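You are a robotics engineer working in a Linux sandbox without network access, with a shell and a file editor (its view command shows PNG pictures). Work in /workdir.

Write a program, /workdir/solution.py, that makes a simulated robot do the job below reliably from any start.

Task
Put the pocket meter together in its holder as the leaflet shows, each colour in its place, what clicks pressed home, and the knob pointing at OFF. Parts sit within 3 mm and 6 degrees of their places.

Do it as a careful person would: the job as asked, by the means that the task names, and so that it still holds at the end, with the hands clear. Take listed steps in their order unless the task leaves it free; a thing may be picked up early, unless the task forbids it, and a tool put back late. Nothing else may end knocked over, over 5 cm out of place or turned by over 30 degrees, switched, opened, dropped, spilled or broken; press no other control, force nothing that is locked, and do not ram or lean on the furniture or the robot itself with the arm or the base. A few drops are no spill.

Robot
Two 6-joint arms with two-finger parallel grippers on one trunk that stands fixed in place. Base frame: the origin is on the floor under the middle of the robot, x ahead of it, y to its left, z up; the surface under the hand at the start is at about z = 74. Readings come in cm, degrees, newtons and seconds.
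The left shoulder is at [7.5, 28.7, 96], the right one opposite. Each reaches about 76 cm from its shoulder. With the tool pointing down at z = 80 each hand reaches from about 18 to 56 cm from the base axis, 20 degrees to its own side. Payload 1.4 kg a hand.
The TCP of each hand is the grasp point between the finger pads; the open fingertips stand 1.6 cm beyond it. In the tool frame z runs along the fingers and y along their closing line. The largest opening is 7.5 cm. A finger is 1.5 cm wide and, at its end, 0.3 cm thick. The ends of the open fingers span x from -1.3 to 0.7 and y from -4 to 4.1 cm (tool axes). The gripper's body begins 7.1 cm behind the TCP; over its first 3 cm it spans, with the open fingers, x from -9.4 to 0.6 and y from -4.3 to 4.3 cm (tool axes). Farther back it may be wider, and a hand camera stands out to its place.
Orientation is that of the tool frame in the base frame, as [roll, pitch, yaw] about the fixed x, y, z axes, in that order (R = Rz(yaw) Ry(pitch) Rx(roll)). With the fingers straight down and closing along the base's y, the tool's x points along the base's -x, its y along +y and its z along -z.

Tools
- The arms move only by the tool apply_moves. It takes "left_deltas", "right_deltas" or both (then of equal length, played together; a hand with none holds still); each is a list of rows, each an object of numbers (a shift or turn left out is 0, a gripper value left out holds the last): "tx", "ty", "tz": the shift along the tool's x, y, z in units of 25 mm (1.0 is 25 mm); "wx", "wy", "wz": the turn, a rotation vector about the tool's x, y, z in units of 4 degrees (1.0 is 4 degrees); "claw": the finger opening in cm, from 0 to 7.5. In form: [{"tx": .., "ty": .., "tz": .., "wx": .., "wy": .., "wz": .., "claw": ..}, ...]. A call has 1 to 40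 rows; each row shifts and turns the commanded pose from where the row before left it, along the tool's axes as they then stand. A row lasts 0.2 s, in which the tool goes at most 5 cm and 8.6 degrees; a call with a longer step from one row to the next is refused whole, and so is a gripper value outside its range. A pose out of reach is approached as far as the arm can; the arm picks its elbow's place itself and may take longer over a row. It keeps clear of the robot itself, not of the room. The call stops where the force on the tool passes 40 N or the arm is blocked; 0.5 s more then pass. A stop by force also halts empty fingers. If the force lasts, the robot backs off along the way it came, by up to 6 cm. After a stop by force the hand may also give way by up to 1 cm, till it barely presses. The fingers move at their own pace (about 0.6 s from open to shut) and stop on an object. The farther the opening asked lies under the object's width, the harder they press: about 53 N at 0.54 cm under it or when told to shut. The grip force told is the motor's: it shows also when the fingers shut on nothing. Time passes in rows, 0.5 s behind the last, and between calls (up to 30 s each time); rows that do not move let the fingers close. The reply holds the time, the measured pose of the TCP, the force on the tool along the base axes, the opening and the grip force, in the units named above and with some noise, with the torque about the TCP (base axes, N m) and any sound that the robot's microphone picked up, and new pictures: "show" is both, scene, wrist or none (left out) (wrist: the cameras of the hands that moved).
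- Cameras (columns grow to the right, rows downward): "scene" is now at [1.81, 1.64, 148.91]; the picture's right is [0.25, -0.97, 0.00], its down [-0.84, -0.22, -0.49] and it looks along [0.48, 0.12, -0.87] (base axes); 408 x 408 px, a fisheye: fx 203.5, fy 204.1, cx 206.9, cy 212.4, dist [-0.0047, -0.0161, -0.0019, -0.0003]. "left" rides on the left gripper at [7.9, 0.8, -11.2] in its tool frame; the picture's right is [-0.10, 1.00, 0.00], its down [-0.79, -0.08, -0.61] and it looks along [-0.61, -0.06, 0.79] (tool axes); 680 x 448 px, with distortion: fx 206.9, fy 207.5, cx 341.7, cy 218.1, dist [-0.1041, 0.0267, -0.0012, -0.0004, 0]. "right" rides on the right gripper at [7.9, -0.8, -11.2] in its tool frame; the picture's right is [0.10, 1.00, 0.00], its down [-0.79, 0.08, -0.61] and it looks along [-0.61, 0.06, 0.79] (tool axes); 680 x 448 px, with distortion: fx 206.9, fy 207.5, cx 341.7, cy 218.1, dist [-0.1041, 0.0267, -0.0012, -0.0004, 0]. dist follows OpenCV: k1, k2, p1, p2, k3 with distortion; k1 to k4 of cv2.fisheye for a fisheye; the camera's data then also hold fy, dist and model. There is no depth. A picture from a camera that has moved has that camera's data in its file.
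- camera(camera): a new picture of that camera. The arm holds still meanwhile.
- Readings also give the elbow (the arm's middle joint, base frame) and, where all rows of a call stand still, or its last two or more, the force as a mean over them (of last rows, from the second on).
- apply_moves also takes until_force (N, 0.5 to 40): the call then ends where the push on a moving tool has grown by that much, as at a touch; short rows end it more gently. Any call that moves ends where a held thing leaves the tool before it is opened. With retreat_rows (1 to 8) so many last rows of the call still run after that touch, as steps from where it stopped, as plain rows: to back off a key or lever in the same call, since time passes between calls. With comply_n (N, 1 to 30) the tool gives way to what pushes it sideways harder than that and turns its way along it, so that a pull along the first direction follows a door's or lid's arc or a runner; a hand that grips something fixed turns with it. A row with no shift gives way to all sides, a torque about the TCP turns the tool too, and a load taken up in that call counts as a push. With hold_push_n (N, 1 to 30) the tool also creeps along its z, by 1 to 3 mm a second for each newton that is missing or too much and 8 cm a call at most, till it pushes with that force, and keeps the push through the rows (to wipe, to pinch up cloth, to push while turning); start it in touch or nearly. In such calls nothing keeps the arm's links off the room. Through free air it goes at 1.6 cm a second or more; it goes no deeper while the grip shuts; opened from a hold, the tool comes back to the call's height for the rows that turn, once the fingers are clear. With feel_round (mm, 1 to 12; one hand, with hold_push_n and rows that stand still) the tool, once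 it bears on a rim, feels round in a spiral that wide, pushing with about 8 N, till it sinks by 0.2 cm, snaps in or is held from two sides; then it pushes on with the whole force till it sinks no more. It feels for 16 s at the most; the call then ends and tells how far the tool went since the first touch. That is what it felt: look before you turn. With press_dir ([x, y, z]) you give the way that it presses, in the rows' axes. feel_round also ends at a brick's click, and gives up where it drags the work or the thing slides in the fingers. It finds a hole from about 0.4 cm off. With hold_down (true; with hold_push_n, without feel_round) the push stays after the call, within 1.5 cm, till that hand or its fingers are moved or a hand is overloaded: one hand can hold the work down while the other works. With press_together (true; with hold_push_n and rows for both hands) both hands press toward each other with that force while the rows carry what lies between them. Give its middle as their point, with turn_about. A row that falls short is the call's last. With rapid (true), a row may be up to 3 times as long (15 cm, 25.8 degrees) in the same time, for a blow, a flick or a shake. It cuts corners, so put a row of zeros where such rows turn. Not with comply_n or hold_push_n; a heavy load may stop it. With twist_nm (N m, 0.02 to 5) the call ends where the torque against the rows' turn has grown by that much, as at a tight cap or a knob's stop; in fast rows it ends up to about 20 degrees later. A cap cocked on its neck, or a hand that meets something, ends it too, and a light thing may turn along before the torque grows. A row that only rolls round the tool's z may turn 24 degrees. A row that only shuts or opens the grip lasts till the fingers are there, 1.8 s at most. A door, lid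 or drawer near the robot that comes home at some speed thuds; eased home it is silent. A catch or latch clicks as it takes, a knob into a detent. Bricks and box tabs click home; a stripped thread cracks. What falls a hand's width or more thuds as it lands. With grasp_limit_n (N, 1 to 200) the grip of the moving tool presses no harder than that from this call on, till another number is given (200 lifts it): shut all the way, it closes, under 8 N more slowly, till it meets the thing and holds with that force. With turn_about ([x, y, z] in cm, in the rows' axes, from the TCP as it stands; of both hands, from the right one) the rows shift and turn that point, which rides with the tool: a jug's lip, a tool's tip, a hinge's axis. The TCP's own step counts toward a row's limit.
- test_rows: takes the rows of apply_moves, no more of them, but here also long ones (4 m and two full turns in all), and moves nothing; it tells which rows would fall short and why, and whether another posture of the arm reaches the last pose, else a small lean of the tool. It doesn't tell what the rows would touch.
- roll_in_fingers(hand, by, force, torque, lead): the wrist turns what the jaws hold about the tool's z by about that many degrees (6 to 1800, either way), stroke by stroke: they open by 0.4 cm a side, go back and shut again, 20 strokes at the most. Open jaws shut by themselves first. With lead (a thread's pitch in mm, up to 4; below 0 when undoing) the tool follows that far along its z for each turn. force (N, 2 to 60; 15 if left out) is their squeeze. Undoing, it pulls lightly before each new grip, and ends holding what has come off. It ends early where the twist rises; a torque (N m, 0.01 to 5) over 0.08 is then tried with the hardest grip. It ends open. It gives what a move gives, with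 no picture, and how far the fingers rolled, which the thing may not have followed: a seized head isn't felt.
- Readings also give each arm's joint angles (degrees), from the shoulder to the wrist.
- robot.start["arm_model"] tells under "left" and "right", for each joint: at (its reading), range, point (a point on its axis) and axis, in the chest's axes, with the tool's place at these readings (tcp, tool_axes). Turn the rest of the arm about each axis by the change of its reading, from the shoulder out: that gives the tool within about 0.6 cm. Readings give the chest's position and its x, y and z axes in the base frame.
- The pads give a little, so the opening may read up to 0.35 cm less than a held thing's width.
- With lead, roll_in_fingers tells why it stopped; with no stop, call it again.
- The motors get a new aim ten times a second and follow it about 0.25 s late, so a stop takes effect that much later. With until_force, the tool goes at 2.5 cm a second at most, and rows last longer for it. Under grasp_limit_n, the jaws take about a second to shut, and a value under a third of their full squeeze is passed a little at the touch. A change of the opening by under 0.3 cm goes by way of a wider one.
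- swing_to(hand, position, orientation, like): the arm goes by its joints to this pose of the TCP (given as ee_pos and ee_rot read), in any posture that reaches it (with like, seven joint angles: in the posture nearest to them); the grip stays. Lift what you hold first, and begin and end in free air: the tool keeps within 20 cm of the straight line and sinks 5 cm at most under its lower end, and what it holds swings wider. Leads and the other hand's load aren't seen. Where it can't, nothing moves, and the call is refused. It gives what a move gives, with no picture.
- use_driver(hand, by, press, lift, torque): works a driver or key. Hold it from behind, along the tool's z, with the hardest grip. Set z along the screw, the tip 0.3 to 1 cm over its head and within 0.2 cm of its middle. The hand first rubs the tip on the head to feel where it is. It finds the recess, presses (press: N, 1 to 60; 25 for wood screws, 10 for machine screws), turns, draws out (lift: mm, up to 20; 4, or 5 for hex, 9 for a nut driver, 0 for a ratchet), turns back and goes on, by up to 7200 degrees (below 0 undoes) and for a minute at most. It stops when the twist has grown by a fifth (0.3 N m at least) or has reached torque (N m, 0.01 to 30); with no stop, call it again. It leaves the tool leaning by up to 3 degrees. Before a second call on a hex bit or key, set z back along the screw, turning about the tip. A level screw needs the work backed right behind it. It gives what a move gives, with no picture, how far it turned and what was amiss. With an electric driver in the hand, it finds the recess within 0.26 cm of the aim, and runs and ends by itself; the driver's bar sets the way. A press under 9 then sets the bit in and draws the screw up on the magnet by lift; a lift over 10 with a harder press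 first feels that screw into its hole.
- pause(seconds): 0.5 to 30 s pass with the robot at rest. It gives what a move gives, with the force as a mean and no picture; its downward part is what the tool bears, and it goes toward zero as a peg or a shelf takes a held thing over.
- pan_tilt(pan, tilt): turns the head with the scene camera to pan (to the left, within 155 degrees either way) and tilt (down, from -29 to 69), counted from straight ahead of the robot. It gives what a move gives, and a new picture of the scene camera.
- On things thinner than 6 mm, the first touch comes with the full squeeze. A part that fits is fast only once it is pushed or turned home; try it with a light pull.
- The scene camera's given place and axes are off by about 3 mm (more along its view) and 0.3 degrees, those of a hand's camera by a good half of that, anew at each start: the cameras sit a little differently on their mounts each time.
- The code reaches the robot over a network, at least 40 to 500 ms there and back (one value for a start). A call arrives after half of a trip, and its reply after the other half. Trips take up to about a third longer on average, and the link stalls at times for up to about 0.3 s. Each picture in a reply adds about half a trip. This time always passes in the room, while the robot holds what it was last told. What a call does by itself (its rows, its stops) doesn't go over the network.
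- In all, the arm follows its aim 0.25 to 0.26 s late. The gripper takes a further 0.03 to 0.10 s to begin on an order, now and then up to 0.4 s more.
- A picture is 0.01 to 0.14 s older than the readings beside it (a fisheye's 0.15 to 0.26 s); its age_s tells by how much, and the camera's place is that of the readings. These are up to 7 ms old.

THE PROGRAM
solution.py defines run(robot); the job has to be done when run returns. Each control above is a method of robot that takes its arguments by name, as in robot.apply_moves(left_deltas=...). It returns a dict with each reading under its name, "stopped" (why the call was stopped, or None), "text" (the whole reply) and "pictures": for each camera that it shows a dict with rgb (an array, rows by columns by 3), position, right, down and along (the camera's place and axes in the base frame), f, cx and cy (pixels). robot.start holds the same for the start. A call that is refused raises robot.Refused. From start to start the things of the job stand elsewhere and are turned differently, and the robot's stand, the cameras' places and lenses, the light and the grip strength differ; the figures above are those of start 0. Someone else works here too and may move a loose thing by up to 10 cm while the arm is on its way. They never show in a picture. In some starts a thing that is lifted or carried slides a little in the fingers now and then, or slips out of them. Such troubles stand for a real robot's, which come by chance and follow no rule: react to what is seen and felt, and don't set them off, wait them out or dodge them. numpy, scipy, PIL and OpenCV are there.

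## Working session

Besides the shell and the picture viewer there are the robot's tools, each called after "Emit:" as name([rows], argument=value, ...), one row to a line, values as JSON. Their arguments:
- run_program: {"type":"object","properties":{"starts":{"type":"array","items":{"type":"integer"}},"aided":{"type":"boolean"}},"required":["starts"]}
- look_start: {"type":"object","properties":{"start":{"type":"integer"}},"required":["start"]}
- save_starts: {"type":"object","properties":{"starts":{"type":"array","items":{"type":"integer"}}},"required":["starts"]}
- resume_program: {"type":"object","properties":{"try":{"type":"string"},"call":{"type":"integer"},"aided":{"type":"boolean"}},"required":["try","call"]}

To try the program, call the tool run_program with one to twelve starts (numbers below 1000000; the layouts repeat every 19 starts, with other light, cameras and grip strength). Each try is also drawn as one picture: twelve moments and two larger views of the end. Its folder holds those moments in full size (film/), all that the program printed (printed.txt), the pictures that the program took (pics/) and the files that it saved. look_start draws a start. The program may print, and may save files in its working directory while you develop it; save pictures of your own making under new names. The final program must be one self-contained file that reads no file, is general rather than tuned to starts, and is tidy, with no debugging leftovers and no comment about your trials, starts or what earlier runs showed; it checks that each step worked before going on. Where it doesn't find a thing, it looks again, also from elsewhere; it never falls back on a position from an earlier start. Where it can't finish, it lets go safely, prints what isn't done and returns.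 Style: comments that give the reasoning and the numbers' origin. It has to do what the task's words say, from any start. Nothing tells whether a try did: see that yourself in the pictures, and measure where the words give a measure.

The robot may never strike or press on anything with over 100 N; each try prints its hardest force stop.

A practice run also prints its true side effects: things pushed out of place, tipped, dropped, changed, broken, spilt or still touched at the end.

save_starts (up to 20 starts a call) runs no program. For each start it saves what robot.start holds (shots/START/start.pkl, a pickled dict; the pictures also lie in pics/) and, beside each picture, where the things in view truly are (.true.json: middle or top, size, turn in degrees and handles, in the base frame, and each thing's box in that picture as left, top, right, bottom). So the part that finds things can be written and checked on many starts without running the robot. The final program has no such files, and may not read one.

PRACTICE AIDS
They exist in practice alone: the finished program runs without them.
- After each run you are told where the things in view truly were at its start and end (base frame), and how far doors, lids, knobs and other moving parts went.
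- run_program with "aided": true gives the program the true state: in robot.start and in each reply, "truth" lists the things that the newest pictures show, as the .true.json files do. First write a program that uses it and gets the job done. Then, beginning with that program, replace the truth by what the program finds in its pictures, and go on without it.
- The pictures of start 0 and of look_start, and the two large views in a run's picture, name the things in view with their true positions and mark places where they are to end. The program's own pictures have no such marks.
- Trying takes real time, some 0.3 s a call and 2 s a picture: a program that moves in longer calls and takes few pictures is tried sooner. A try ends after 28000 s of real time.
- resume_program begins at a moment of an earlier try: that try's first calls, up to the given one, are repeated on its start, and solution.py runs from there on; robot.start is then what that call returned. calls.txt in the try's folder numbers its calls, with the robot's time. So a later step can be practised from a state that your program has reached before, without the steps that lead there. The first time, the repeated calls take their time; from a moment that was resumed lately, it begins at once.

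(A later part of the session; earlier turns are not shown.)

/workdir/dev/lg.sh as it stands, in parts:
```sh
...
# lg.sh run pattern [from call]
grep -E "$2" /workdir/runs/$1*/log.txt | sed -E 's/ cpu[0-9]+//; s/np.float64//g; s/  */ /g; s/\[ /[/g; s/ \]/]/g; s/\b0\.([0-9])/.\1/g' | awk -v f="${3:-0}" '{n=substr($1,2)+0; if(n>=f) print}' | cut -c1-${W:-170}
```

```bash
cd /workdir && cat src/e_arm.py; cat dev/heard.py; python dev/heard.py 041 2>&1 | tail; cat dev/main.py
```

```text
# ---------------------------------------------------------------- the arms
# Six joints: shoulder pan and lift, elbow, wrist pitch, yaw and roll. Lengths and ranges are those
# of robot.start['arm_model'], but the elbow is kept 14 degrees short of stretched.

LIMITS = np.array([(-148, 173), (-88, 118), (28, 175), (-88, 88), (2, 178), (-118, 118)], float)
UPPER_ARM, FOREARM, BEND = 26.4, np.hypot(24.5, 6.0), np.arctan2(6.0, 24.5)
WRIST_TO_TOOL = pose((0, 0, 0), (0, 90, 0)) @ pose((4.4, 0, 16.63))

# Measured on the arms, for each joint. A motor stays where it is while its command lies within
# FRICTION (degrees) of SAG from it. Once it slides, it comes to rest SCATTER from where it should.
FRICTION = np.array([0.4, 1.55, 0.9, 0.7, 0.75, 0.7])
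SAG = np.array([0, -0.27, -0.25, 0.15, 0, 0])
SCATTER = np.array([0.1, 0.15, 0.3, 0.2, 0.1, 0.1])
PLAY = np.array([0.2, 0, 0, 0, 0, 0])       # how far a motor may stray without taking its link along
TRAILING = np.array([0, 0, 0, 0.7, 0.7, 0.7])       # rows of its speed that it trails beyond the common delay
STIFFNESS = np.array([140, 140, 140, 17.5, 17.5, 17.5])     # N cm a degree
LIFT, PITCH, YAW, ROLL = 1, 3, 4, 5
ONLY_LIFT, DOWN = np.eye(6)[LIFT], -np.eye(3)[2]

# What sets the true hand apart from its readings: the motors' zeros (6), a shift of the whole arm
# (3), and a rest that holds only near the posture where it was seen (6).
REST = np.array([0.15, 0.15, 0.15, 0.3, 0.3, 0.3])
ERROR_SIZES = np.r_[np.full(6, 2.0), np.full(3, 1.0), REST]


def shoulder(sign):
    return np.array([6.0, 30.0 * sign, 96.0])


def forward(sign, q):
    pitch = q[1] + q[2] - 90 + q[3]
    a, b, c = np.radians(q[1]), np.radians(q[1] + q[2]) - BEND, np.radians(pitch)
    out = 2 + UPPER_ARM * np.sin(a) + FOREARM * np.sin(b) + 7.4 * np.cos(c)
    up = UPPER_ARM * np.cos(a) + FOREARM * np.cos(b) - 7.4 * np.sin(c)
    return (flat(*shoulder(sign), -sign * q[0]) @ pose((out, 0, up), (0, pitch, 0))
            @ flat(0, 0, 0, sign * (q[4] - 90)) @ pose(turn=(-sign * q[5], 0, 0)) @ WRIST_TO_TOOL)


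def inverse(sign, T):
    """The joint angles for a pose of the tool; beyond reach the elbow comes out stretched."""
    wrist = T @ inv(WRIST_TO_TOOL)
    x, y, z = wrist[:3, 3] - shoulder(sign)
    pan = np.degrees(np.arctan2(y, x))
    M = flat(0, 0, 0, -pan) @ wrist
    pitch, yaw, roll = np.arctan2(-M[2, 0], M[0, 0]), np.arcsin(np.clip(M[1, 0], -1, 1)), np.arctan2(-M[1, 2], M[1, 1])
    out, up = np.hypot(x, y) - 2 - 7.4 * np.cos(pitch), z + 7.4 * np.sin(pitch)
    fold = np.arccos(np.clip((out ** 2 + up ** 2 - UPPER_ARM ** 2 - FOREARM ** 2) / (2 * UPPER_ARM * FOREARM), -1, 1))
    lift = np.arctan2(out, up) - np.arctan2(FOREARM * np.sin(fold), UPPER_ARM + FOREARM * np.cos(fold))
    return np.r_[-sign * pan, np.degrees([lift, fold + BEND, pitch + np.pi / 2 - lift - fold - BEND,
                                         np.pi / 2 + sign * yaw, -sign * roll])]


def slopes(function, x):
    """How a pose changes with each of the numbers that it depends on."""
    T = function(x)
    return np.array([gap(function(x + 0.01 * e), T) / 0.01 for e in np.eye(len(x))]).T


def hand(xyz, yaw=0.0, lean=0.0):
    """A pose of the tool: fingers down, tips leaning out towards yaw, the camera on the other side."""
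    return flat(*xyz, yaw) @ pose(turn=(0, 180 - lean, 0))


def hand_bodies(width):
    return [(SHAPES[side], flat(0, side * width / 2, 0)) for side in SIDES] + [(SHAPES['palm'], np.eye(4))]


def raised(T, by):
    return flat(0, 0, by) @ T


def eased(count):
    """Shares of a way, for a move that starts and ends gently."""
    s = np.arange(1, count + 1) / count
    return s - 0.6 * np.sin(2 * np.pi * s) / (2 * np.pi)


class Interrupted(Exception):
    """A move did not go as commanded."""


class Dropped(Interrupted):
    """The load has left the fingers."""


class Arm:
    """One arm. Poses that go in and out are true ones, as far as its camera has taught it."""

    def __init__(self, robot, side):
        self.robot, self.side, self.sign = robot, side, 1 if side == 'left' else -1
        self.errors, self.spread = np.zeros(15), np.diag(ERROR_SIZES ** 2)
        self.sag, self.drag = SAG.copy(), np.zeros(6)       # drag: friction beyond what was expected
        self.angles = np.delete(robot.start[side + '_joint angles'], 2)
        self.held = self.grip = None    # the thing in the fingers, and its pose in the tool's frame
        self.snapped = False            # whether the last thing heard was a part clicking home
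        self.astray = False             # whether a move has stopped or fallen short since the last swing
        self.take(robot.start)
        self.aim, self.seen_at = forward(self.sign, self.motors), self.angles
        self.mount = self.find_mount(View(robot.start['pictures'][side]))

    def find_mount(self, view):
        """The camera's pose in the tool's frame, corrected by where the fingers show."""
        view.T = inv(self.aim) @ view.T
        fingers = [Thing(side, flat(0, side * self.width / 2, 0)) for side in SIDES]
        backdrop = Thing('table', pose((0, 0, 12), (180, 0, 0)))
        adjust(view, fingers, [Thing('palm', np.eye(4)), backdrop], (view.T, 0.2 ** 2 * np.eye(6)))
        log('mount', self.side, view.T[:3, 3], mean_score(fingers))  #DBG
        return view.T

    def bodies(self):
        """Hand and load in the tool's frame."""
        return hand_bodies(self.width) + ([(self.held.shape, self.grip)] if self.held else [])

    # ---- readings and true poses

    def take(self, reply):
        """Notes a reply. The joint angles are rounded to 0.1 degrees, so the tool's place refines them."""
        self.listen(reply)
        q = np.delete(reply[self.side + '_joint angles'], 2)
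        weighted = 5 * slopes(lambda q: forward(self.sign, q), q)[:3]
        miss = 5 * (reply[self.side + '_ee_pos'] - forward(self.sign, q)[:3, 3])
        self.motors = q + np.linalg.solve(weighted.T @ weighted + np.eye(6), weighted.T @ miss)
        self.angles = np.clip(self.angles, self.motors - PLAY, self.motors + PLAY)
        self.width = reply[self.side + '_gripper_width']
        self.reply = reply  #DBG

    def listen(self, reply):
        for sound in re.findall('snap|pop', reply.get('heard', '')):
            self.snapped = sound == 'snap'

    def fade(self, q):
        return np.exp(-0.5 * (norm(q - self.seen_at) / 20) ** 2)

    def place(self, q=None, errors=None):
        """The tool's true pose, now or at other joint angles."""
        errors = self.errors if errors is None else errors
        q = self.angles if q is None else q
        return nudge(pose(errors[6:9]) @ forward(self.sign, q + errors[:6]), errors[9:] * self.fade(q))

    def load(self):
        return self.place() @ self.grip

    def joints(self, T):
        """The joint angles at which the tool truly has the pose T."""
        T = pose(-self.errors[6:9]) @ T
        rest = self.errors[9:] * self.fade(inverse(self.sign, T) - self.errors[:6])
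        return inverse(self.sign, nudge(T, -rest)) - self.errors[:6]

    def room(self, T):
        """Degrees left to the nearest joint limit. None are left where camera or gripper would come near
        the space that the robot keeps free round its stand (x < 19, z < 87 as read) and shoulder (10 cm)."""
        q = self.joints(T)
        points = apply(forward(self.sign, q), [self.mount[:3, 3], (-9.4, 4.3, -7.1), (-9.4, -4.3, -7.1)])
        free = ((points[:, 0] > 20.5) | (points[:, 2] > 88.2)) & (np.linalg.norm(points - shoulder(self.sign), axis=1) > 13)
        return min((q - LIMITS[:, 0]).min(), (LIMITS[:, 1] - q).min()) if free.all() else -5.0

    def picture(self):
        """A picture, the camera's expected pose and its covariance: the first half of a Kalman step."""
        reply = self.robot.camera(camera=self.side)
        self.listen(reply)
        view = View(reply['pictures'][self.side])
        keep = np.r_[np.ones(9), np.full(6, self.fade(self.angles))]
        self.errors, self.spread = self.errors * keep, self.spread * np.outer(keep, keep)
        self.spread[9:, 9:] += np.diag(REST ** 2 * (1.1 - keep[9:] ** 2))
        self.seen_at = self.angles
        self.effect = slopes(lambda errors: self.place(errors=errors) @ self.mount, self.errors)
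        view.T, view.spread = self.place() @ self.mount, self.effect @ self.spread @ self.effect.T
        view.riders = [(shape, inv(self.mount) @ T) for shape, T in self.bodies()]
        return view

    def learn(self, view):
        """The second half: takes in where the picture puts the camera."""
        expected = self.effect @ self.spread @ self.effect.T
        gain = self.spread @ self.effect.T @ np.linalg.inv(expected)
        for _ in range(2):
            self.errors = self.errors + gain @ gap(view.T, self.place() @ self.mount)
        self.spread = self.spread - gain @ (expected - view.spread) @ gain.T

    # ---- moving

    def send(self, commands, claw=None, **options):
        """Commands the motors through angles, one set a row, or more rows where a step is too long."""
        rows, aims = [], []
        commands = [np.r_[q[:PITCH], np.clip(q, *LIMITS.T)[PITCH:]] for q in commands]
        for aim in [forward(self.sign, q) for q in commands] or [self.aim]:
            step = gap(aim, self.aim)
            count = int(max(norm(step[:3]) / 4.8, norm(step[3:]) / 8.3)) + 1
            for _ in range(count):
                local = np.r_[step[:3] @ self.aim[:3, :3] / 2.5, step[3:] @ self.aim[:3, :3] / 4] / count
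                rows.append(dict(zip(('tx', 'ty', 'tz', 'wx', 'wy', 'wz'), map(float, local.round(6)))))
                self.aim = nudge(self.aim, step / count)
                aims.append(self.aim)
        if claw is not None:
            rows[0]['claw'] = float(np.clip(claw, 0, 7.5))
        for first in range(0, len(rows), 40):
            reply = self.robot.apply_moves(**{self.side + '_deltas': rows[first:first + 40]}, **options)
            self.take(reply)
            if reply['stopped']:
                self.aim, self.astray = forward(self.sign, self.motors), True       # a stop sets the command to about the reading
                raise (Dropped if 'left the tool' in reply['stopped'] else Interrupted)(reply['stopped'])
            short = re.search(r'out of reach.*?row (\d+)', reply['text'])
            if short:       # the call has ended at that row, and its command stands
                self.aim, self.astray = aims[first + int(short[1]) - 1], True
                raise Interrupted('a pose was out of reach')

    def swing(self, T):
        """Through free air by the robot's own planner. This also tells the command anew, which rows
        can't: they are steps, and their errors add up by some millimetres in a hundred calls."""
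        self.sag = SAG.copy() if self.astray else self.sag
        q = self.joints(T) + self.sag
        aim = forward(self.sign, q)
        angles = Rotation.from_matrix(aim[:3, :3]).as_euler('xyz', degrees=True)
        self.take(self.robot.swing_to(hand=self.side, position=aim[:3, 3].tolist(), orientation=angles.tolist(),
                                      like=np.insert(q, 2, 0).tolist()))
        self.aim, self.astray = aim, False

    def friction(self):
        """The shoulder's friction grows with the load that it bears."""
        return FRICTION + self.drag + 0.96 * (np.sin(np.radians(self.motors[LIFT])) - 0.7) * ONLY_LIFT

    def follow(self, path, free=True, **options):
        """Takes the joints through a list of angles. One that is to turn is commanded ahead by its
        friction. The others get the command at which friction holds them best, and so do all at the
        end of a move through free air; what that move is missed by is made good in later ones."""
        before, sense, commands = self.angles, np.zeros(6), []
        for last, q in zip([before] + path + path[-1:], path + path[-1:] * 2):
            sense = np.clip(sense + (q - last) / 0.05, -1, 1)
            commands.append(q + self.sag + sense * self.friction() + TRAILING * (q - last))
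        self.send(commands + [q + self.sag] * free, **options)
        self.angles = np.where(np.abs(sense) == 1, self.motors, self.angles)
        miss = q - self.angles
        log('    follow', self.side, len(commands), 'step', q - before, 'miss', miss, 'sag', self.sag, 'drag', self.drag)  #DBG
        if free and np.abs(miss).max() < 2.5:       # a greater miss is no matter of friction
            stuck = (np.ptp([before] + path, axis=0) < 1.5) & (np.abs(self.angles - before) < 0.05)     # it lacked more than it shows
            lack = np.clip(miss + stuck * sense * SCATTER, -0.8, 0.8) * (np.abs(sense) == 1)
            self.sag = np.clip(self.sag + 0.2 * lack, SAG - 1.3, SAG + 1.3)
            self.drag = np.clip(self.drag + 0.12 * lack * sense, -0.6 * FRICTION, FRICTION)

    def line(self, start, end, pace):
        """Joint angles along a straight way, at most `pace` cm a row. The hand turns about the
        upright in the sense that the wrist's range allows, so that a level load stays level.
        Where that turn would swing the wrist out of reach, the way bows inwards or upwards."""
        q0, q1 = self.joints(start), self.joints(end)
        between = [forward(self.sign, q0 + s * (q1 - q0)) for s in np.linspace(0, 1, 7)]
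        yaw = sum(yaw_of(b @ inv(a)) for a, b in zip(between, between[1:]))
        yaw += wrap(yaw_of(end @ inv(start)) - yaw)
        step = gap(nudge(end, np.array([0, 0, 0, 0, 0, -yaw])), start)
        count = int(1.6 * max(norm(step[:3]) / pace, np.hypot(norm(step[3:]), yaw) / (2 * pace))) + 1
        inwards = (shoulder(self.sign) - start[:3, 3]) * (1, 1, 0)
        bows = [size * way for size in (0, 2, 4, 7, 10) for way in (inwards / norm(inwards), -DOWN)]
        for bow in bows * int(abs(yaw) > 10) + bows[:1]:
            poses = [nudge(nudge(start, s * step), np.r_[bow * np.sin(np.pi * s), 0, 0, s * yaw]) for s in eased(count)]
            if min(map(self.room, poses)) > min(2, self.room(start) - 0.5, self.room(end) - 0.5):
                break
        return [self.joints(T) for T in poses]

    def through(self, poses, pace=4.0, **options):
        """Straight from pose to pose. A joint that would turn by less than it scatters is left alone."""
        q = self.angles
        path = [q for a, b in zip([self.place()] + poses, poses) for q in self.line(a, b, pace)]
        needed = np.ptp([q] + path, axis=0) > 1.5 * SCATTER
        self.follow([np.where(needed, angles, q) for angles in path], **options)

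    def turns_to(self, T, frame, heading):
        """The turns of shoulder and wrist that bring a frame on the tool to T's place and, if it is
        off by more than `heading` degrees, to its yaw. The elbow, which scatters most, has no part."""
        q = self.angles
        J, miss = slopes(lambda q: self.place(q) @ frame, q), gap(T, self.place() @ frame)
        rows, joints = [0, 1, 2, 5], [LIFT, PITCH, YAW, ROLL]
        count = 4 if abs(miss[5]) > heading else 3
        turns = np.zeros(6)
        turns[joints[:count]] = np.linalg.solve(J[np.ix_(rows[:count], joints[:count])], miss[rows[:count]])
        return turns, np.abs(turns) * np.linalg.norm(J[:3], axis=0)

    def trim(self, T, frame, within, heading, rise=np.inf):
        """Pulses single joints, each till what it can put right is under `within` cm (the shoulder:
        under `rise`). The others stay put meanwhile. Tells whether anything had to move."""
        for count in range(10):
            turns, shifts = self.turns_to(T, frame, heading)
            limits = np.array([np.inf, rise, np.inf, within, within, 0]) * (1 + 0.1 * count)
            log('   trim', turns, shifts)  #DBG
            if not (shifts > limits).any():
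                break
            self.follow([self.angles + turns * (shifts > limits)])
        return count > 0

    def push(self, about, force):
        """How far beyond the angles `about` the motors must be commanded to push with a force."""
        return force @ slopes(self.place, about)[:3] / np.radians(1) / STIFFNESS

    def sink(self, T, entry, force):
        """Lowers the load to T and pushes lightly. Till the load is past `entry` the shoulder turns alone,
        which can't scatter it sideways; then the wrist keeps its way straight. Gives the angles at T."""
        q = self.angles
        J = slopes(lambda q: self.place(q) @ self.grip, q)[:3]
        inside = q + ONLY_LIFT * (T[2, 3] + max(entry - 0.15, 0) - self.load()[2, 3]) / J[2, LIFT]
        home = inside.copy()
        home[[LIFT, PITCH]] += np.linalg.lstsq(J[:, [LIFT, PITCH]], gap(T, self.place(inside) @ self.grip)[:3], rcond=None)[0]
        stops = [q, inside, home, home + self.push(home, force * DOWN) * ONLY_LIFT]
        self.follow([q for a, b in zip(stops, stops[1:]) for q in np.linspace(a, b, int(abs(b - a)[LIFT] / 0.3) + 2)[1:]], False)
        return home

    def press(self, about, force):
        push, start = self.push(about, force), inverse(self.sign, self.aim)
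        end = about + self.sag + push + np.clip(push / 0.1, -1, 1) * self.friction()
        with contextlib.suppress(Interrupted):      # the jolt of a part that shoots home may stop the call
            self.send(list(np.linspace(start, end, 5)[1:]) + [end] * 2)

    def ease(self):
        """Takes a push off but for what friction holds, some 4 N: the least pull would undo a click."""
        self.send([self.angles + self.sag])

    def claw(self, width, **options):
        self.send([], width, **options)
# heard.py : per part, in how many runs no snap was heard at all
import glob,re,collections,sys
tot=collections.Counter(); miss=collections.defaultdict(list)
for d in sorted(glob.glob('/workdir/runs/0*')):
    if int(d.split('/')[-1][:3])<int(sys.argv[1]): continue
    try: L=open(d+'/log.txt').read().splitlines()
    except: continue
    part=None; first={}; seated={}
    for l in L:
        m=re.search(r"PLAN (.*?) (True|False) \('",l)
        if m: part=m[1]
        if "'heard'" in l and 'snap' in l and part: first[part]=first.get(part,0)+1
        m=re.search(r"\] SEAT (.*?) (True|False)",l)
        if m and m[1]==part: seated.setdefault(part,m[2])
    for p,s in seated.items():
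        if p in('board','rotor','display'): continue
        tot[p]+=1
        if s=='False': miss[p].append(d.split('/')[-1].replace('_start','/')+('' if first.get(p) else '!'))
for p in tot: print(p,tot[p],miss[p])


def snapshot(job, tag):
    def thing(t): return {k: v for k, v in t.__dict__.items() if k != 'shape'}
    arms = [{k: (thing(v) if k == 'held' and v else v) for k, v in a.__dict__.items() if k not in ('robot', 'reply')} for a in job.arms]
    pickle.dump((REC.n, {k: thing(t) for k, t in job.bench.things.items()}, arms, job.active and job.active.side), open(f'state_{tag}.pkl', 'wb'))
    log('SNAP', tag, 'call', REC.n)
def restore(robot, path):
    n, things, arms, active = pickle.load(open(path, 'rb'))
    def thing(d):
        t = Thing(d['name'], d['T']); t.__dict__.update(d); return t
    job = RealJob.__new__(RealJob); job.robot = robot; robot.n = n; job.bench = Bench(); job.bench.things = {k: thing(d) for k, d in things.items()}
    job.arms = []; job.plan = None
    for d in arms:
        a = Arm.__new__(Arm); a.__dict__.update(d); a.robot = robot; a.held = a.held and thing(a.held); job.arms.append(a)
    job.left, job.right = job.arms; job.active = active and getattr(job, active); job.survey = lambda: None
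    return job
RealJob, real_run, real_fit = Job, run, Job.fit
def dev_fit(job, name):
    if not job.bench.seated(name):
        if list(PARTS).index(name) >= CFG.get('upto', 99): raise Failure('upto')
        snapshot(job, name.replace(' ', '_'))
    real_fit(job, name)
Job.fit = dev_fit
real_insert = Job.insert
def dev_insert(job, name, plan, offset):
    if plan.final and name in CFG.get('bias', {}):
        offset = np.array(CFG['bias'].pop(name)); log('BIAS', name, offset)
    return real_insert(job, name, plan, offset)
Job.insert = dev_insert
def run(robot):
    global REC, CFG, Job
    REC = robot = Rec(robot)
    CFG = json.load(open('/workdir/dev/cfg.json')) if os.path.exists('/workdir/dev/cfg.json') else {}
    if CFG.get('code'): exec(CFG['code'], globals())
    if CFG.get('state'):
        class Job(RealJob):
            def __new__(cls, robot): return restore(robot, CFG['state'])
    try:
        real_run(robot)
    except Exception:
        log(traceback.format_exc()); print(traceback.format_exc()[-400:])
```

```bash
cd /workdir && head -5 runs/041_start311/calls.txt | cut -c1-200; grep -n -i 'snap\|pop\|thud\|heard' runs/041_start311/calls.txt | cut -c1-200 | head -20; ls runs/041_start311; cat dev/t_right.py; cat dev/lib.py | head -50; cat dev/replay.py
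```

```text
1 1.9 s swing_to
2 3.6 s swing_to
3 5.0 s pan_tilt
4 10.3 s apply_moves
5 10.6 s camera
calls.txt
film
film.png
pics
printed.txt
solution.py
# righting plans from saved states
exec(open('/workdir/dev/lib.py').read())
import time
for p in sorted(glob.glob('/workdir/runs/03[2-7]*/state_battery.pkl'),key=lambda p:int(p.split('start')[1].split('/')[0])%19):
    lay=int(p.split('start')[1].split('/')[0])%19
    if lay==globals().get('done'): continue
    done=lay
    n,things,arms,active=pickle.load(open(p,'rb')); b=Bench(); b.things={}
    for k,d in things.items(): t=Thing(k,d['T']); t.__dict__.update(d); b.things[k]=t
    A=[]
    for d in arms: a=Arm.__new__(Arm); a.__dict__.update(d); A.append(a)
    T=b['battery'].T; T=flat(*T[:2,3],74.8,np.degrees(np.arctan2(-T[0,1],T[1,1]))); o=[]
    for M in (pose((-.84,0,1.31),(0,90,0)),pose((.84,0,1.31),(0,-90,0)),pose((0,0,1.68),(0,180,0))):
        b['battery'].T=T@M; t0=time.time()
        try:
            pl=righting_plan(b,A,[]); o.append(f"{pl.arm.side[0]} c{pl.cost:.0f} lean {tilt_of(T@M@pl.H@pose(turn=(180,0,0))):.0f}/{pl.grip[1]} tilt {tilt_of(pl.goal):.0f} room {pl.arm.room(pl.goal@pl.H):.0f} cl {b.clearance(apply(pl.goal@pl.H,HAND_POINTS)):.1f} {time.time()-t0:.0f}s")
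        except Failure: o.append('FAIL')
    print(lay,' | '.join(o),flush=True)
import glob, pickle, json, sys
import os
for f in sorted(glob.glob(os.environ.get('SRC','/workdir/src')+'/[a-z]_*.py')): exec(compile(open(f).read(), f, 'exec'))
np.set_printoptions(suppress=True, linewidth=200, precision=3)
from PIL import Image, ImageDraw
def loadpic(path):
    p = json.load(open(path[:-4] + '.json')); p['rgb'] = np.array(Image.open(path).convert('RGB')); return p
def render(view, bodies, crop=None, ss=1):
    h, w = view.rgb.shape[:2]; l, t, r, b = crop or (0, 0, w, h)
    u, v = np.meshgrid(l + (np.arange((r - l) * ss) + .5) / ss - .5, t + (np.arange((b - t) * ss) + .5) / ss - .5)
    c = cast(bodies, view.T[:3, 3], view.rays(np.stack([u, v], -1)))[1]
    return np.nan_to_num(c).reshape(*u.shape, 3).clip(0, 255).astype(np.uint8)
def overlay(view, bodies, indices, crop=None, sc=3, spacing=2.5):
    h, w = view.rgb.shape[:2]; l, t, r, b = crop or (0, 0, w, h)
    im = cv2.warpAffine(view.rgb.astype(np.uint8), np.array([[sc, 0, (.5 - l) * sc - .5], [0, sc, (.5 - t) * sc - .5]]), ((r - l) * sc, (b - t) * sc), flags=cv2.INTER_CUBIC)
    for i in indices:
        tr = Trace(view, bodies, i); tr.measure(bodies[i][1], 2); m = tr.misses(bodies[i][1])
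        for p, wt, mm in zip(tr.pixels, tr.weight, m):
            q = ((p - [l, t] + .5) * sc - .5) * 16
            cv2.circle(im, (int(q[0]), int(q[1])), 14, (0, 255, 0) if wt > .3 and abs(mm) < .6 else (255, 255, 0) if wt > .3 else (255, 0, 0), -1, cv2.LINE_AA, 4)
    return im[::-1, ::-1] if not view.fisheye else im
def sheet(ims, cols, path='/tmp/a.png', labels=None):
    w = max(i.shape[1] for i in ims); h = max(i.shape[0] for i in ims)
    W = Image.new('RGB', (w * cols, h * ((len(ims) + cols - 1) // cols)))
    for k, im in enumerate(ims):
        W.paste(Image.fromarray(np.ascontiguousarray(im)), ((k % cols) * w, (k // cols) * h))
        if labels: ImageDraw.Draw(W).text(((k % cols) * w + 3, (k // cols) * h + 3), str(labels[k]), fill='yellow')
    W.save(path)
def ortho(view, T, xr, yr, z, ppc=60, grid=True):
    """top view of plane z in frame T: X up, Y left"""
    xs = np.arange(xr[1], xr[0], -1 / ppc); ys = np.arange(yr[1], yr[0], -1 / ppc)
    Y, X = np.meshgrid(ys, xs)
    px = view.project(apply(T, np.stack([X, Y, np.full_like(X, z)], -1)))
    im = cv2.remap(view.rgb, px.astype(np.float32), None, cv2.INTER_CUBIC).clip(0, 255).astype(np.uint8)
    if grid:
        for x in range(int(np.ceil(xr[0])), int(xr[1]) + 1):
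            for y in range(int(np.ceil(yr[0])), int(yr[1]) + 1):
                cv2.drawMarker(im, (int(round((yr[1] - y) * ppc)), int(round((xr[1] - x) * ppc))), (0, 255, 255) if x and y else (255, 0, 0), cv2.MARKER_CROSS, 7)
    return im
def tool(r,side):
    T=np.eye(4); T[:3,:3]=Rotation.from_euler('xyz',r[side+'_ee_rot'],degrees=True).as_matrix(); T[:3,3]=r[side+'_ee_pos']; return T
def handbodies(T,w): return [(SHAPES[s],T@flat(0,s*w/2,0)) for s in SIDES]+[(SHAPES['palm'],T)]
def mount_of(r,side):
    v=View(r['pictures'][side]); v.T=inv(tool(r,side))@v.T
    b=handbodies(np.eye(4),r[side+'_gripper_width'])+[(SHAPES['table'],pose((-20,-15,12),(180,0,0)))]
    fit_view(v,b,[0,1],(.2,.2,.2,.2,.2,.2),rounds=((6,4),(3,2,2)),spacing=2)
    return v.T
NAMES={'meter board':'board','display block':'display','switch rotor':'rotor','block battery':'battery','meter front shell':'front shell','range knob':'knob','black socket collar':'black collar','red socket collar':'red collar','parts board':'mat','meter back shell':'holder'}
def truth_poses(things):
    out={}
# replay.py RUN : runs the present sources on the recorded replies; saves what each look saw
exec(open('/workdir/dev/lib.py').read())
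import copy
run=sys.argv[1]; cs=calls(run); P=pictures(run); d=glob.glob(f'/workdir/runs/{run}*')[0]
class Fake:
    Refused=ValueError
    def __init__(s):
        s.start=cs[0][3]; s.n=0; s.t=0
        for c in ('left','right','scene'): s.start['pictures'][c]=loadpic(f'{d}/pics/000_{c}.png')
    def __getattr__(s,name):
        def call(**kw):
            s.n+=1; n,nm,k,r=cs[s.n]; assert nm==name and n<int(os.environ.get('UPTO',9999)),(n,nm,name)
            if n in P: r['pictures']={P[n][0]:P[n][1]}
            return r
        return call
REC=Fake(); out={}
def log(*a):
    t=' '.join(str(round(x,2) if isinstance(x,float) else x) for x in a)
    if len(sys.argv)>2 and re.search(sys.argv[2],t) and REC.n>=int((sys.argv+[0])[3]): print(REC.n,re.sub(' +',' ',t).replace('0.','.')[:170])
look=Bench.look
def mylook(self,arm,push=0):
    v=look(self,arm,push)
    if v: out[REC.n]=dict(side=arm.side,motors=arm.motors,angles=arm.angles,push=push,errors=arm.errors,T=v.T,rgb=v.rgb.clip(0,255).astype(np.uint8),pic={k:x for k,x in P[REC.n][1].items() if k!='rgb'},mount=arm.mount,width=arm.width,held=arm.held and arm.held.name,grip=arm.grip,things={k:(t.T,t.seated) for k,t in self.things.items()})
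    return v
Bench.look=mylook
bias={m[1]:np.array(m[2].split(),float) for m in re.finditer(r'BIAS (.*?) \[(.*?)\]',open(d+'/log.txt').read())} if os.path.exists(d+'/log.txt') else {}
ins=Job.insert
Job.insert=lambda job,name,plan,offset: ins(job,name,plan,bias.pop(name) if plan.final and name in bias else offset)
try:
    job=Job(REC); job.survey()
    if os.environ.get('FLIP'): t=job.bench['battery']; t.T=t.T@pose((0,0,1.68),(0,180,0))
    for name in PARTS: job.fit(name)
except Exception as e: print(repr(e))
pickle.dump(out,open(f'/tmp/looks_{run}.pkl','wb')); print(run,len(out))
```

```bash
cd /workdir && for f in runs/*/log.txt; do grep -H -B2 "STOPPED.*left the tool" $f | grep -v EXTRA | sed -E 's/runs\///; s/\/log.txt//; s/ cpu[0-9]+//; s/  */ /g' | cut -c1-100; done 2>/dev/null | head -70; cat src/d_vision.py | sed -n 1,299p
```

```text
015_start33-[243 626s] review seated white fuse 0.07 0.08 [-0. -0.02 0.15 0.05 -0.03 -0.02]
015_start33-[243 626s] grip 0.82 530 slip [ 0.01 -0. -0.01 0. -0.23 -0. ] fit [ 0.02 -0.01 0.02 0.43
015_start33:[245 630s] STOPPED stopped in row 2 (left hand): the held thing left the tool; the comma
017_start33-[26 61s] review display 0.35 0.5 [ 0.12 0.39 0.5 22.31 -5.84 -0.87]
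017_start33-[26 61s] grip slip [ 0.02 -0. -0.09 -0. -0.02 -0. ] fit [ 0.08 -0. 0.02 -0. 0.72 0.06] d
017_start33:[27 66s] STOPPED stopped in row 7 (right hand): the held thing left the tool; the comman
020_start122-[299 578s] look left doubt 1.23 score 0.74 off [ 0.02 0.04 0.06 0.05 -0.03 -0.02] {}
020_start122-[299 578s] grip slip [-0.03 0. 0.05 0. -0.31 -0. ] fit [ 0.03 -0.01 0.03 0.06 0.1 -0.2 
020_start122:[300 582s] STOPPED stopped in row 8 (left hand): the held thing left the tool; the comm
032_start222-[56 149s] grip slip [ 0.12 -0. 0.07 -0. 0.16 0. ] fit [-0.02 -0. -0.02 -0.24 -0.26 -0.1
032_start222-[57 152s] follow left 7 step [ 0. -1.96 -0.87 2.82 0. 0. ] miss [ 0. -0.17 0.24 -0.57 0
032_start222:[58 154s] STOPPED stopped in row 9 (left hand): the held thing left the tool; the comma
036_start186-[28 56s] grip slip [ 0.14 0. 0.32 -0. 0.48 -0. ] fit [-0.04 -0. -0. -0.12 -0.07 0.09] d
036_start186-[29 59s] follow left 6 step [ 0. -1.08 -1.36 2.45 0. 0. ] miss [ 0. -0.19 0.23 -0.15 -0
036_start186:[30 61s] STOPPED stopped in row 9 (left hand): the held thing left the tool; the comman
040_start289-[133 209s] grip slip [-0.05 -0. -0.02 -0. 0.01 0. ] fit [ 0.02 -0. -0. -0.02 -0.08 0.01
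040_start289-[134 212s] follow left 6 step [ 0. -1.79 -0.76 2.55 0. 0. ] miss [ 0. -0.24 0.28 -0.19 
040_start289:[135 214s] STOPPED stopped in row 10 (left hand): the held thing left the tool; the com
--
040_start289-[240 379s] grip slip [ 0.04 0. 0.04 -0. 0.12 0. ] fit [ 0.01 -0.01 0.02 0.19 0.05 0.04]
040_start289-[241 381s] follow left 6 step [ 0. -2.04 -0.75 2.78 0. 0. ] miss [ 0. 0.13 -0.08 -0.05 
040_start289:[242 384s] STOPPED stopped in row 14 (left hand): the held thing left the tool; the com


# ---------------------------------------------------------------- pictures

# Brightness and two colour differences; these weigh more, as shade and glare change them less.
CHANNELS = np.array([[0.33, 0.34, 0.33], [0.8, -0.8, 0.0], [-0.4, -0.4, 0.8]], np.float32)
DAMPED = np.array([0.5, 1, 1], np.float32)
ACROSS = np.arange(-3.75, 4, 0.5)       # where, in pixels, an edge's expected profile is sampled


class View:
    """One picture, its lens, and the camera's pose (right, down, along), first as it was read."""

    def __init__(self, picture):
        self.rgb = np.asarray(picture['rgb'], np.float32)
        self.image = self.rgb @ CHANNELS.T
        self.focal = np.array([picture['f'], picture.get('fy', picture['f'])])
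        self.centre = np.array([picture['cx'], picture['cy']])
        self.dist = np.asarray(picture['dist'], float)
        self.fisheye = picture['model'] == 'fisheye'
        self.T = np.eye(4)
        self.T[:3, :3] = Rotation.from_matrix(np.c_[picture['right'], picture['down'], picture['along']]).as_matrix()
        self.T[:3, 3] = picture['position']
        self.riders = []        # (shape, pose in the camera's frame) of what moves with the camera
        self.shade = None

    def riding(self):
        return [(shape, self.T @ T) for shape, T in self.riders]

    def balance(self, bodies, about):
        """Takes out exposure and colour cast, going by what should be seen within 18 cm of a point."""
        steps = np.linspace(-18, 18, 25)
        points = about + np.array([(x, y, 0) for x in steps for y in steps])
        pixels = self.project(points)
        pixels = pixels[self.shows(pixels)]
        if len(pixels) > 40:
            _, colours, which = cast(bodies + self.riding(), self.T[:3, 3], self.rays(pixels))
            bright = (which < len(bodies)) & (np.nan_to_num(colours).min(1) > 75)
            if bright.sum() > 20:
                self.rgb = self.rgb / np.median(self.sample(self.rgb, pixels[None])[0, bright] / colours[bright], axis=0)
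                self.rgb = self.rgb.astype(np.float32)
                self.image = self.rgb @ CHANNELS.T

    def bend(self, n):
        x, y = n[..., 0], n[..., 1]
        r2 = x * x + y * y
        if self.fisheye:
            angle = np.arctan(np.sqrt(r2) + 1e-9)
            return n * (angle * np.polyval([*self.dist[::-1], 1], angle ** 2) / (np.sqrt(r2) + 1e-9))[..., None]
        k1, k2, p1, p2, k3 = self.dist
        scale = 1 + r2 * (k1 + r2 * (k2 + r2 * k3))
        return np.stack([x * scale + 2 * p1 * x * y + p2 * (r2 + 2 * x * x),
                         y * scale + 2 * p2 * x * y + p1 * (r2 + 2 * y * y)], -1)

    def project(self, points):
        local = apply(inv(self.T), points)
        return self.bend(local[..., :2] / np.maximum(local[..., 2:], 0.05)) * self.focal + self.centre

    def rays(self, pixels):
        K = np.array([[self.focal[0], 0, self.centre[0]], [0, self.focal[1], self.centre[1]], [0, 0, 1]])
        pixels = np.asarray(pixels, float).reshape(-1, 1, 2)
        if self.fisheye:
            n = cv2.fisheye.undistortPoints(pixels, K, self.dist)
        else:
            n = cv2.undistortPointsIter(pixels, K, self.dist, None, None, (cv2.TERM_CRITERIA_COUNT, 15, 0))
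        rays = np.c_[n.reshape(-1, 2), np.ones(len(n))] @ self.T[:3, :3].T
        return rays / np.linalg.norm(rays, axis=1)[:, None]

    def on_level(self, pixels, z):
        rays = self.rays(pixels)
        return self.T[:3, 3] + rays * ((z - self.T[2, 3]) / rays[:, 2])[:, None]

    def shows(self, pixels, margin=4):
        """Inside the picture, and not in the hand cameras' far corners, which are smeared."""
        size = np.array(self.rgb.shape[1::-1])
        return ((pixels > margin) & (pixels < size - 1 - margin)).all(-1) \
            & (np.linalg.norm((pixels - self.centre) / self.focal, axis=-1) < 1.45)

    def sample(self, image, pixels):
        """Values at a two-dimensional array of pixels."""
        return cv2.remap(image, pixels.astype(np.float32), None, cv2.INTER_LINEAR, borderMode=cv2.BORDER_REPLICATE)


class Trace:
    """Points on those edges of bodies[index] that a view should show, each with the change of
    colour that is expected across it."""

    def __init__(self, view, bodies, index):
        shape, T = bodies[index]
        eye = view.T[:3, 3]
        a, b, n1, n2 = shape.edges.transpose(1, 0, 2)
        to_eye = apply(inv(T), eye) - a
        front1, front2 = (to_eye * n1).sum(1) > 0, (to_eye * n2).sum(1) > 0
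        outline_or_crease = (front1 != front2) | (front1 & ((n1 * n2).sum(1) < 0.8))
        length = np.linalg.norm(b - a, axis=1) * view.focal[0] / np.linalg.norm(to_eye, axis=1)
        ends = np.cumsum(length * outline_or_crease)
        spacing = max(1.5, np.sqrt(ends[-1]) / 12)      # pixels; big things need no dense trace
        marks = np.arange(spacing / 2, ends[-1], spacing)
        edge = np.searchsorted(ends, marks)
        points = b[edge] + (a - b)[edge] * ((ends[edge] - marks) / length[edge])[:, None]
        world = apply(T, points)
        pixels = view.project(world)
        along = view.project(apply(T, points + 1e-3 * (b - a)[edge])) - pixels
        normal = np.c_[-along[:, 1], along[:, 0]] / (np.linalg.norm(along, axis=1)[:, None] + 1e-12)
        distance = np.linalg.norm(world - eye, axis=1)
        keep = np.flatnonzero(view.shows(pixels))
        keep = keep[cast(bodies, eye, (world[keep] - eye) / distance[keep, None])[0] > distance[keep] - 0.03]
        self.profile = np.zeros((0, len(ACROSS) - 1, 3))
        if len(keep):
            spots = pixels[keep, None] + normal[keep, None] * ACROSS[:, None]
            colours = cast(bodies, eye, view.rays(spots), view.shade)[1].reshape(len(keep), -1, 3)
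            self.profile = np.nan_to_num(np.diff(colours @ CHANNELS.T, axis=1))
        clear = np.linalg.norm(self.profile[:, len(ACROSS) // 2 - 1], axis=1) > 12
        keep, self.profile = keep[clear], self.profile[clear]
        self.view, self.points, self.normal, self.pixels = view, points[keep], normal[keep], pixels[keep]
        self.edge = edge[keep]; self.solid = shape.owner[self.edge]  #DBG

    def respond(self, T, reach):
        """Slides each expected profile across its edge, in half pixels to +-reach. Gives the shifts
        and how strongly the picture answers (1: just as expected)."""
        shifts = np.arange(-2 * reach, 2 * reach + 1) / 2
        self.pixels = self.view.project(apply(T, self.points))
        if not len(self.points):
            return shifts, np.zeros((0, len(shifts)))
        steps = np.arange(ACROSS[0] - reach, ACROSS[-1] + reach + 0.1, 0.5)
        seen = self.view.sample(self.view.image, self.pixels[:, None] + self.normal[:, None] * steps[:, None])
        taps = self.profile * np.exp(-0.5 * ((ACROSS[1:] - 0.25) / 2.0) ** 2)[:, None]

        def slide(change):
            windows = np.lib.stride_tricks.sliding_window_view(change, taps.shape[1], axis=1)
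            return gaussian_filter1d(np.einsum('nsck,nkc->ns', windows, taps), 1.0, axis=1, mode='nearest')

        # The same done to the expected profile, blurred as the lens does (about 0.8 px), gives the
        # answer's proper height, and how far neighbouring edges pull its peak aside.
        ideal = slide(gaussian_filter1d(np.pad(self.profile, ((0, 0), (4, 4), (0, 0))), 1.6, axis=1))
        self.strength = np.sqrt(np.maximum(ideal[:, 4], 1e-6))
        self.pull = 0.5 * peak_between(ideal[:, 3], ideal[:, 4], ideal[:, 5])
        return shifts, slide(np.diff(seen, axis=1)) / self.strength[:, None] ** 2

    def measure(self, T, reach):
        """Finds each edge within reach: sets where it lies along its normal, and its weight."""
        shifts, answer = self.respond(T, reach)
        self.found = self.weight = self.answer = np.zeros(len(answer))
        if not len(answer):
            return
        inner = answer[:, 1:-1]
        peaks = (inner > answer[:, :-2]) & (inner >= answer[:, 2:])
        merit = np.where(peaks, np.minimum(inner, 1.0 + 0.1 * inner) * np.exp(-(shifts[1:-1] / reach) ** 2), 0)
        best, rows = merit.argmax(1) + 1, np.arange(len(answer))
        shift = shifts[best] + 0.5 * peak_between(*(answer[rows, best + k] for k in (-1, 0, 1))) - self.pull
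        self.found = (self.pixels * self.normal).sum(1) + shift
        self.answer = np.where(merit.max(1) > 0, answer[rows, best], 0)
        # Edges of under about 30 grey levels (strength 13) count for less; so do weak answers.
        self.weight = np.clip(self.answer * self.strength / 13, 0, 1) ** 2 * np.clip(self.answer * 3 - 0.45, 0, 1)

    def misses(self, T):
        return self.found - (self.view.project(apply(T, self.points)) * self.normal).sum(1)

    def slopes(self, T, about):
        """Pixels along each normal for a shift (cm) of the body and a turn (degrees) about a point."""
        world = apply(T, self.points)
        pixels = self.view.project(world)
        shift = np.stack([((self.view.project(world + 1e-3 * e) - pixels) * self.normal).sum(1) / 1e-3
                          for e in np.eye(3)], 1)
        return np.c_[shift, np.radians(np.cross(world - about, shift))]

    def score(self, T):
        """The share of the expected edges that the picture shows within about half a pixel."""
        self.measure(T, 2)
        if len(self.points) < 6:
            return 0.0
        weight = np.minimum(self.strength / 20, 1)
        good = np.clip(self.answer * 2, 0, 1) * np.exp(-0.5 * (self.misses(T) / 0.7) ** 2)
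        return float(good @ weight / weight.sum())


def peak_between(left, middle, right):
    """The top of a parabola through three values, in steps from the middle one."""
    return np.clip(0.5 * (right - left) / np.maximum(2 * middle - left - right, 1e-9), -1.5, 1.5)


class Thing:
    """Something of known shape, with its pose and the covariance of that (cm, degrees)."""

    def __init__(self, name, T, sigma=(1e-3,) * 6):
        self.name, self.shape, self.T = name, SHAPES[name], T
        self.spread = np.diag(np.square(sigma))
        if name in ROUND:
            self.spread[5, 5] = 1e-6
        self.score, self.points = 0.0, 0        # how well the last picture showed it, on how many edge points
        self.trust = 0.0                        # how clearly it was found: 0.8 will do, 1.2 is beyond doubt
        self.seated = self.clicked = self.missed = False

    def proof(self):
        """The score, marked down where much of the thing is hidden: a few edges match anywhere.
        From 15 cm a small part shows 35 points or more for each cm of its radius."""
        return self.score * min(1, self.points / (33 * min(self.shape.radius, 1.5))) ** 2


def bodies_of(things):
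    return [(thing.shape, thing.T) for thing in things]


def adjust(view, things, scenery, camera=None, rounds=((6, 4), (3, 2, 2))):
    """Fits things to their edges by robust least squares, each held to its pose by its spread, and
    the view too if camera gives a pose and a spread for it. Sets new poses, spreads and scores."""
    movers = things + [view] * bool(camera)
    priors = [(thing.T, thing.spread) for thing in things] + [camera] * bool(camera)
    stiff = block_diag(*[np.linalg.inv(spread) for _, spread in priors])
    for reaches in rounds:
        bodies = bodies_of(things + scenery) + view.riding()
        traces = [Trace(view, bodies, i) for i in range(len(things))]
        for reach in reaches:
            for trace, thing in zip(traces, things):
                trace.measure(thing.T, reach)
            J = block_diag(*[trace.slopes(thing.T, thing.T[:3, 3]) for trace, thing in zip(traces, things)])
            if camera:
                J = np.c_[J, -np.vstack([trace.slopes(thing.T, view.T[:3, 3]) for trace, thing in zip(traces, things)])]
            miss = np.concatenate([trace.misses(thing.T) for trace, thing in zip(traces, things)])
            weight = np.concatenate([trace.weight for trace in traces])
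            off = np.concatenate([gap(mover.T, T) for mover, (T, _) in zip(movers, priors)])
            step = np.zeros(len(off))
            for width in np.geomspace(reach, max(0.4, reach / 6), 6):
                # Neighbouring points err together, so each counts as if it were good to 0.6 px only.
                w = weight / (1 + ((miss - J @ step) / width) ** 2) ** 2 / 0.6 ** 2
                information = J.T @ (J * w[:, None]) + stiff
                step = np.linalg.solve(information, J.T @ (w * miss) - stiff @ off)
            for mover, own in zip(movers, step.reshape(-1, 6)):
                mover.T = nudge(mover.T, own)
    spread = np.linalg.inv(information)
    for i, mover in enumerate(movers):
        mover.spread = spread[6 * i:6 * i + 6, 6 * i:6 * i + 6]
    for trace, thing in zip(traces, things):
        thing.score, thing.points = trace.score(thing.T), len(trace.points)


def misfit(view, bodies, around):
    """How badly the bodies' colours match the picture, over a grid that covers some points."""
    pixels = view.project(around)
    steps = [np.linspace(low, high, 50) for low, high in zip(pixels.min(0), pixels.max(0))]
    pixels = np.stack(np.meshgrid(*steps), -1).reshape(-1, 2)
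    colours = cast(bodies + view.riding(), view.T[:3, 3], view.rays(pixels))[1] @ CHANNELS.T
    apart = np.linalg.norm((view.sample(view.image, pixels[None])[0] - colours) * DAMPED, axis=1)
    return np.nansum(np.minimum(apart, 80) * view.shows(pixels))


def hunt(view, known, shape, turns, centre, reach):
    """Looks within reach of a point for spots that the shape, turned in one of the given ways,
    explains better than the known bodies do. Gives (merit, pose), best first; the pose is only
    known up to a shift along the line of sight."""
    eye = view.T[:3, 3]
    distance = norm(centre - eye)
    cell = max(0.8 * distance / view.focal[0], shape.radius / 22)
    half = int((shape.radius + shape.size[2] * 0.5) / cell) + 3
    span = int(reach / cell)
    steps = cell * np.arange(-span - half, span + half + 1)
    grid = centre + np.stack(np.meshgrid(steps, steps, [0], indexing='ij'), -1)[:, :, 0]
    rays = (grid - eye) / np.linalg.norm(grid - eye, axis=-1, keepdims=True)
    pixels = view.project(grid)
    depth, expected, _ = cast(known + view.riding(), eye, rays.reshape(-1, 3))
    depth = depth.reshape(grid.shape[:2])
    usable = view.shows(pixels) & (depth > 0.6 * np.linalg.norm(grid - eye, axis=-1))
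    if shape.size[2] < 10:      # only tall things show against the unknown room
        usable &= np.isfinite(depth)
    seen, expected = view.sample(view.rgb, pixels), np.nan_to_num(expected, nan=128).reshape(grid.shape)
    if shape.radius < 4:
        # Shade and glare are what a small thing's surroundings have in common; hidden spots vote both ways.
        light = np.where(usable[..., None], 100 * seen / (expected + 1), 100 + 50 * (-1) ** np.arange(len(grid))[:, None])
        seen = seen * 100 / cv2.medianBlur(light.clip(55, 160).astype(np.uint8), 4 * half + 1)
    seen = seen @ CHANNELS.T * DAMPED
    unexplained = np.linalg.norm(seen - expected @ CHANNELS.T * DAMPED, axis=-1)
    palette = np.unique([s.colour * shade for s in shape.solids for shade in (1, 0.6)], axis=0) @ CHANNELS.T * DAMPED
    apart = np.linalg.norm(seen - palette[:, None, None], axis=-1)
    gains = ((unexplained - apart) / (unexplained + apart + 6) * usable).astype(np.float32)     # 6: the grain
    promise = cv2.blur(np.maximum(gains.max(0), 0), (max(2, int(shape.size[:2].min() / cell)),) * 2)

    # The shape looks about the same all over a tile that is a third of the distance wide.
    found = []
    tiles = np.array_split(np.arange(half, half + 2 * span + 1), int(6 * reach / distance) + 1)
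    for rows, columns in ((r, c) for r in tiles for c in tiles):
        if promise[np.ix_(rows, columns)].max() < 0.12:
            continue
        i, j = rows[len(rows) // 2], columns[len(columns) // 2]
        window = np.s_[rows[0] - half:rows[-1] + half + 1, columns[0] - half:columns[-1] + half + 1]
        patch = rays[i - half:i + half + 1, j - half:j + half + 1]
        for turn in turns:
            colours = cast([(shape, pose(grid[i, j]) @ turn @ pose(-shape.middle))], eye, patch.reshape(-1, 3))[1]
            inside = np.isfinite(colours[:, 0]).reshape(patch.shape[:2]).astype(np.float32)
            nearest = np.linalg.norm(np.nan_to_num(colours) @ CHANNELS.T * DAMPED - palette[:, None], axis=-1).argmin(0)
            masks = {k: inside * (nearest == k).reshape(inside.shape) for k in np.unique(nearest[inside.ravel() > 0])}
            # Each colour should gain where the shape has it, and lose just outside the outline.
            outside = 1 - cv2.dilate(inside, np.ones((3, 3)))
            rims = {k: cv2.blur(mask, (7, 7)) * outside for k, mask in masks.items()}
            rim_size = max(sum(rim.sum() for rim in rims.values()), 1)
            merit = sum(cv2.matchTemplate(gains[k][window], masks[k] / inside.sum() - 0.6 * rims[k] / rim_size, cv2.TM_CCORR)
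                        for k in masks)
            for a, b in np.argwhere((merit >= cv2.dilate(merit, np.ones((7, 7)))) & (merit > 0.2)):
                found.append((float(merit[a, b]), pose(grid[rows[a], columns[b]]) @ turn @ pose(-shape.middle)))
    return sorted(found, key=lambda entry: -entry[0])
```

```bash
cd /workdir && export OMP_NUM_THREADS=1 OPENBLAS_NUM_THREADS=1 && nproc && time UPTO=247 python dev/replay.py 040_start289 'find|tipped' 240; cat dev/t_ov.py; cat dev/mk.sh; cat dev/harness.py 2>/dev/null | head -60; ls dev
```

```text
1
246  tipped front shell .68 .78 5.5 [-5.379 -1.128 -. ] [4.11 19.78 76.818]
246 find front shell merit .68 score .68 371 [4.044 19.823 75.831] .73 .4 [[.68, .66], [.61, .41], [.52, .29], [.5, .33], [.42, .44]]
Failure('no arm can take it from where it lies')
040_start289 75
# t_ov.py RUN cx cy half n... : picture | model render | edge overlay of board and load
exec(open('/workdir/dev/lib.py').read())
L=pickle.load(open(f'/tmp/looks_{sys.argv[1]}.pkl','rb')); cx,cy,h=map(int,sys.argv[2:5]); ns=[int(a) for a in sys.argv[5:]]; A=[];B=[];C=[]
cx,cy=680-cx,448-cy; crop=(cx-h,cy-h,cx+h,cy+h); sc=max(1,round(200/h))
for n in ns:
    l=L[n]; v=View({**l['pic'],'rgb':l['rgb']}); v.T=l['T']; tl=l['T']@inv(l['mount'])
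    names=list(l['things']); b=[(SHAPES[k],T) for k,(T,sd) in l['things'].items()]
    idx=[i for i,k in enumerate(names) if k not in ('table','leaflet')]
    if l['held']: idx.append(len(b)); b.append((SHAPES[l['held']],tl@l['grip']))
    b+=handbodies(tl,l['width'])
    A.append(overlay(v,b,[],crop,sc)); B.append(render(v,b,crop,sc)[::-1,::-1]); C.append(overlay(v,b,idx,crop,sc))
sheet(A+B+C,len(ns),labels=ns*3)
#!/bin/bash
# mk.sh extra.py : development build
cd /workdir; cat src/[a-z]_*.py dev/harness.py "$@" > solution.py; python -m py_compile solution.py && wc -l solution.py


# ---------------------------------------------------------------- development harness
import os, pickle, time, json, sys, traceback
np.set_printoptions(suppress=True, linewidth=220, precision=2)
cv2.setNumThreads(1)
class Rec:
    """Counts and records the calls."""
    def __init__(s, robot, n=0):
        s.robot, s.start, s.Refused, s.n, s.t = robot, robot.start, robot.Refused, n, 0
        s.f = open('calls.pkl', 'wb'); s.dump('start', {}, robot.start)
    def dump(s, name, kw, r):
        r = dict(r)
        if r.get('pictures'): r['pictures'] = {c: {k: v for k, v in p.items() if k != 'rgb'} for c, p in r['pictures'].items()}
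        pickle.dump((s.n, name, kw, r), s.f); s.f.flush()
    def __getattr__(s, name):
        if name.startswith('_'): raise AttributeError(name)
        def call(**kw):
            if s.n > globals().get('CFG', {}).get('maxcalls', 640): raise RuntimeError('too many calls')
            try: r = getattr(s.robot, name)(**kw)
            except s.Refused as e:
                log('REFUSED', name, e); raise
            s.n += 1; s.t = r.get('t', s.t); s.dump(name, kw, r)
            if r.get('stopped'): log('STOPPED', r['stopped'])
            extra = {k: r[k] for k in r if k not in s.start and 'joints allow' not in k and 'mean force' not in k and k != 'stops so far'}
            if extra and name not in ('test_rows', 'camera'): log('EXTRA', extra)
            return r
        return call
REC = None
def log(*a):
    with open('log.txt', 'a') as f:
        print(f'[{REC.n} {REC.t:.0f}s cpu{time.process_time():.0f}]' if REC else '', *[round(x, 2) if isinstance(x, float) else x for x in a], file=f)
def start_number(): return int(os.getcwd().split('start')[-1].split('_')[0])
base.py
bundle.py
c_models_old.py
cfg.json
cmds.py
colours.py
d_vision_old.py
e1.py
e10.py
e11.py
e2.py
e3.py
e4.py
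e5.py
e6.py
e7.py
e8.py
e9.py
final.sh
fit004.pkl
fit004.py
froll.py
ftime.py
ftruth.py
fuses.py
fuses2.py
harness.py
heard.py
ins.py
kin.py
lg.sh
lib.py
looks.py
main.py
mk.sh
models.tpl
odd.py
pics.py
poses004.pkl
replay.py
show.py
side_looks.pkl
sub.py
t_cradle.py
t_disp.py
t_fuse.py
t_fv.py
t_fx.py
t_fz.py
t_knob.py
t_kplan.py
t_label.py
t_mc.py
t_ov.py
t_path.py
t_plan.py
t_right.py
t_side.py
t_survey.py
t_tilt.py
th004.py
zoom.py
real	0m30.016s
user	0m29.576s
sys	0m0.328s
```

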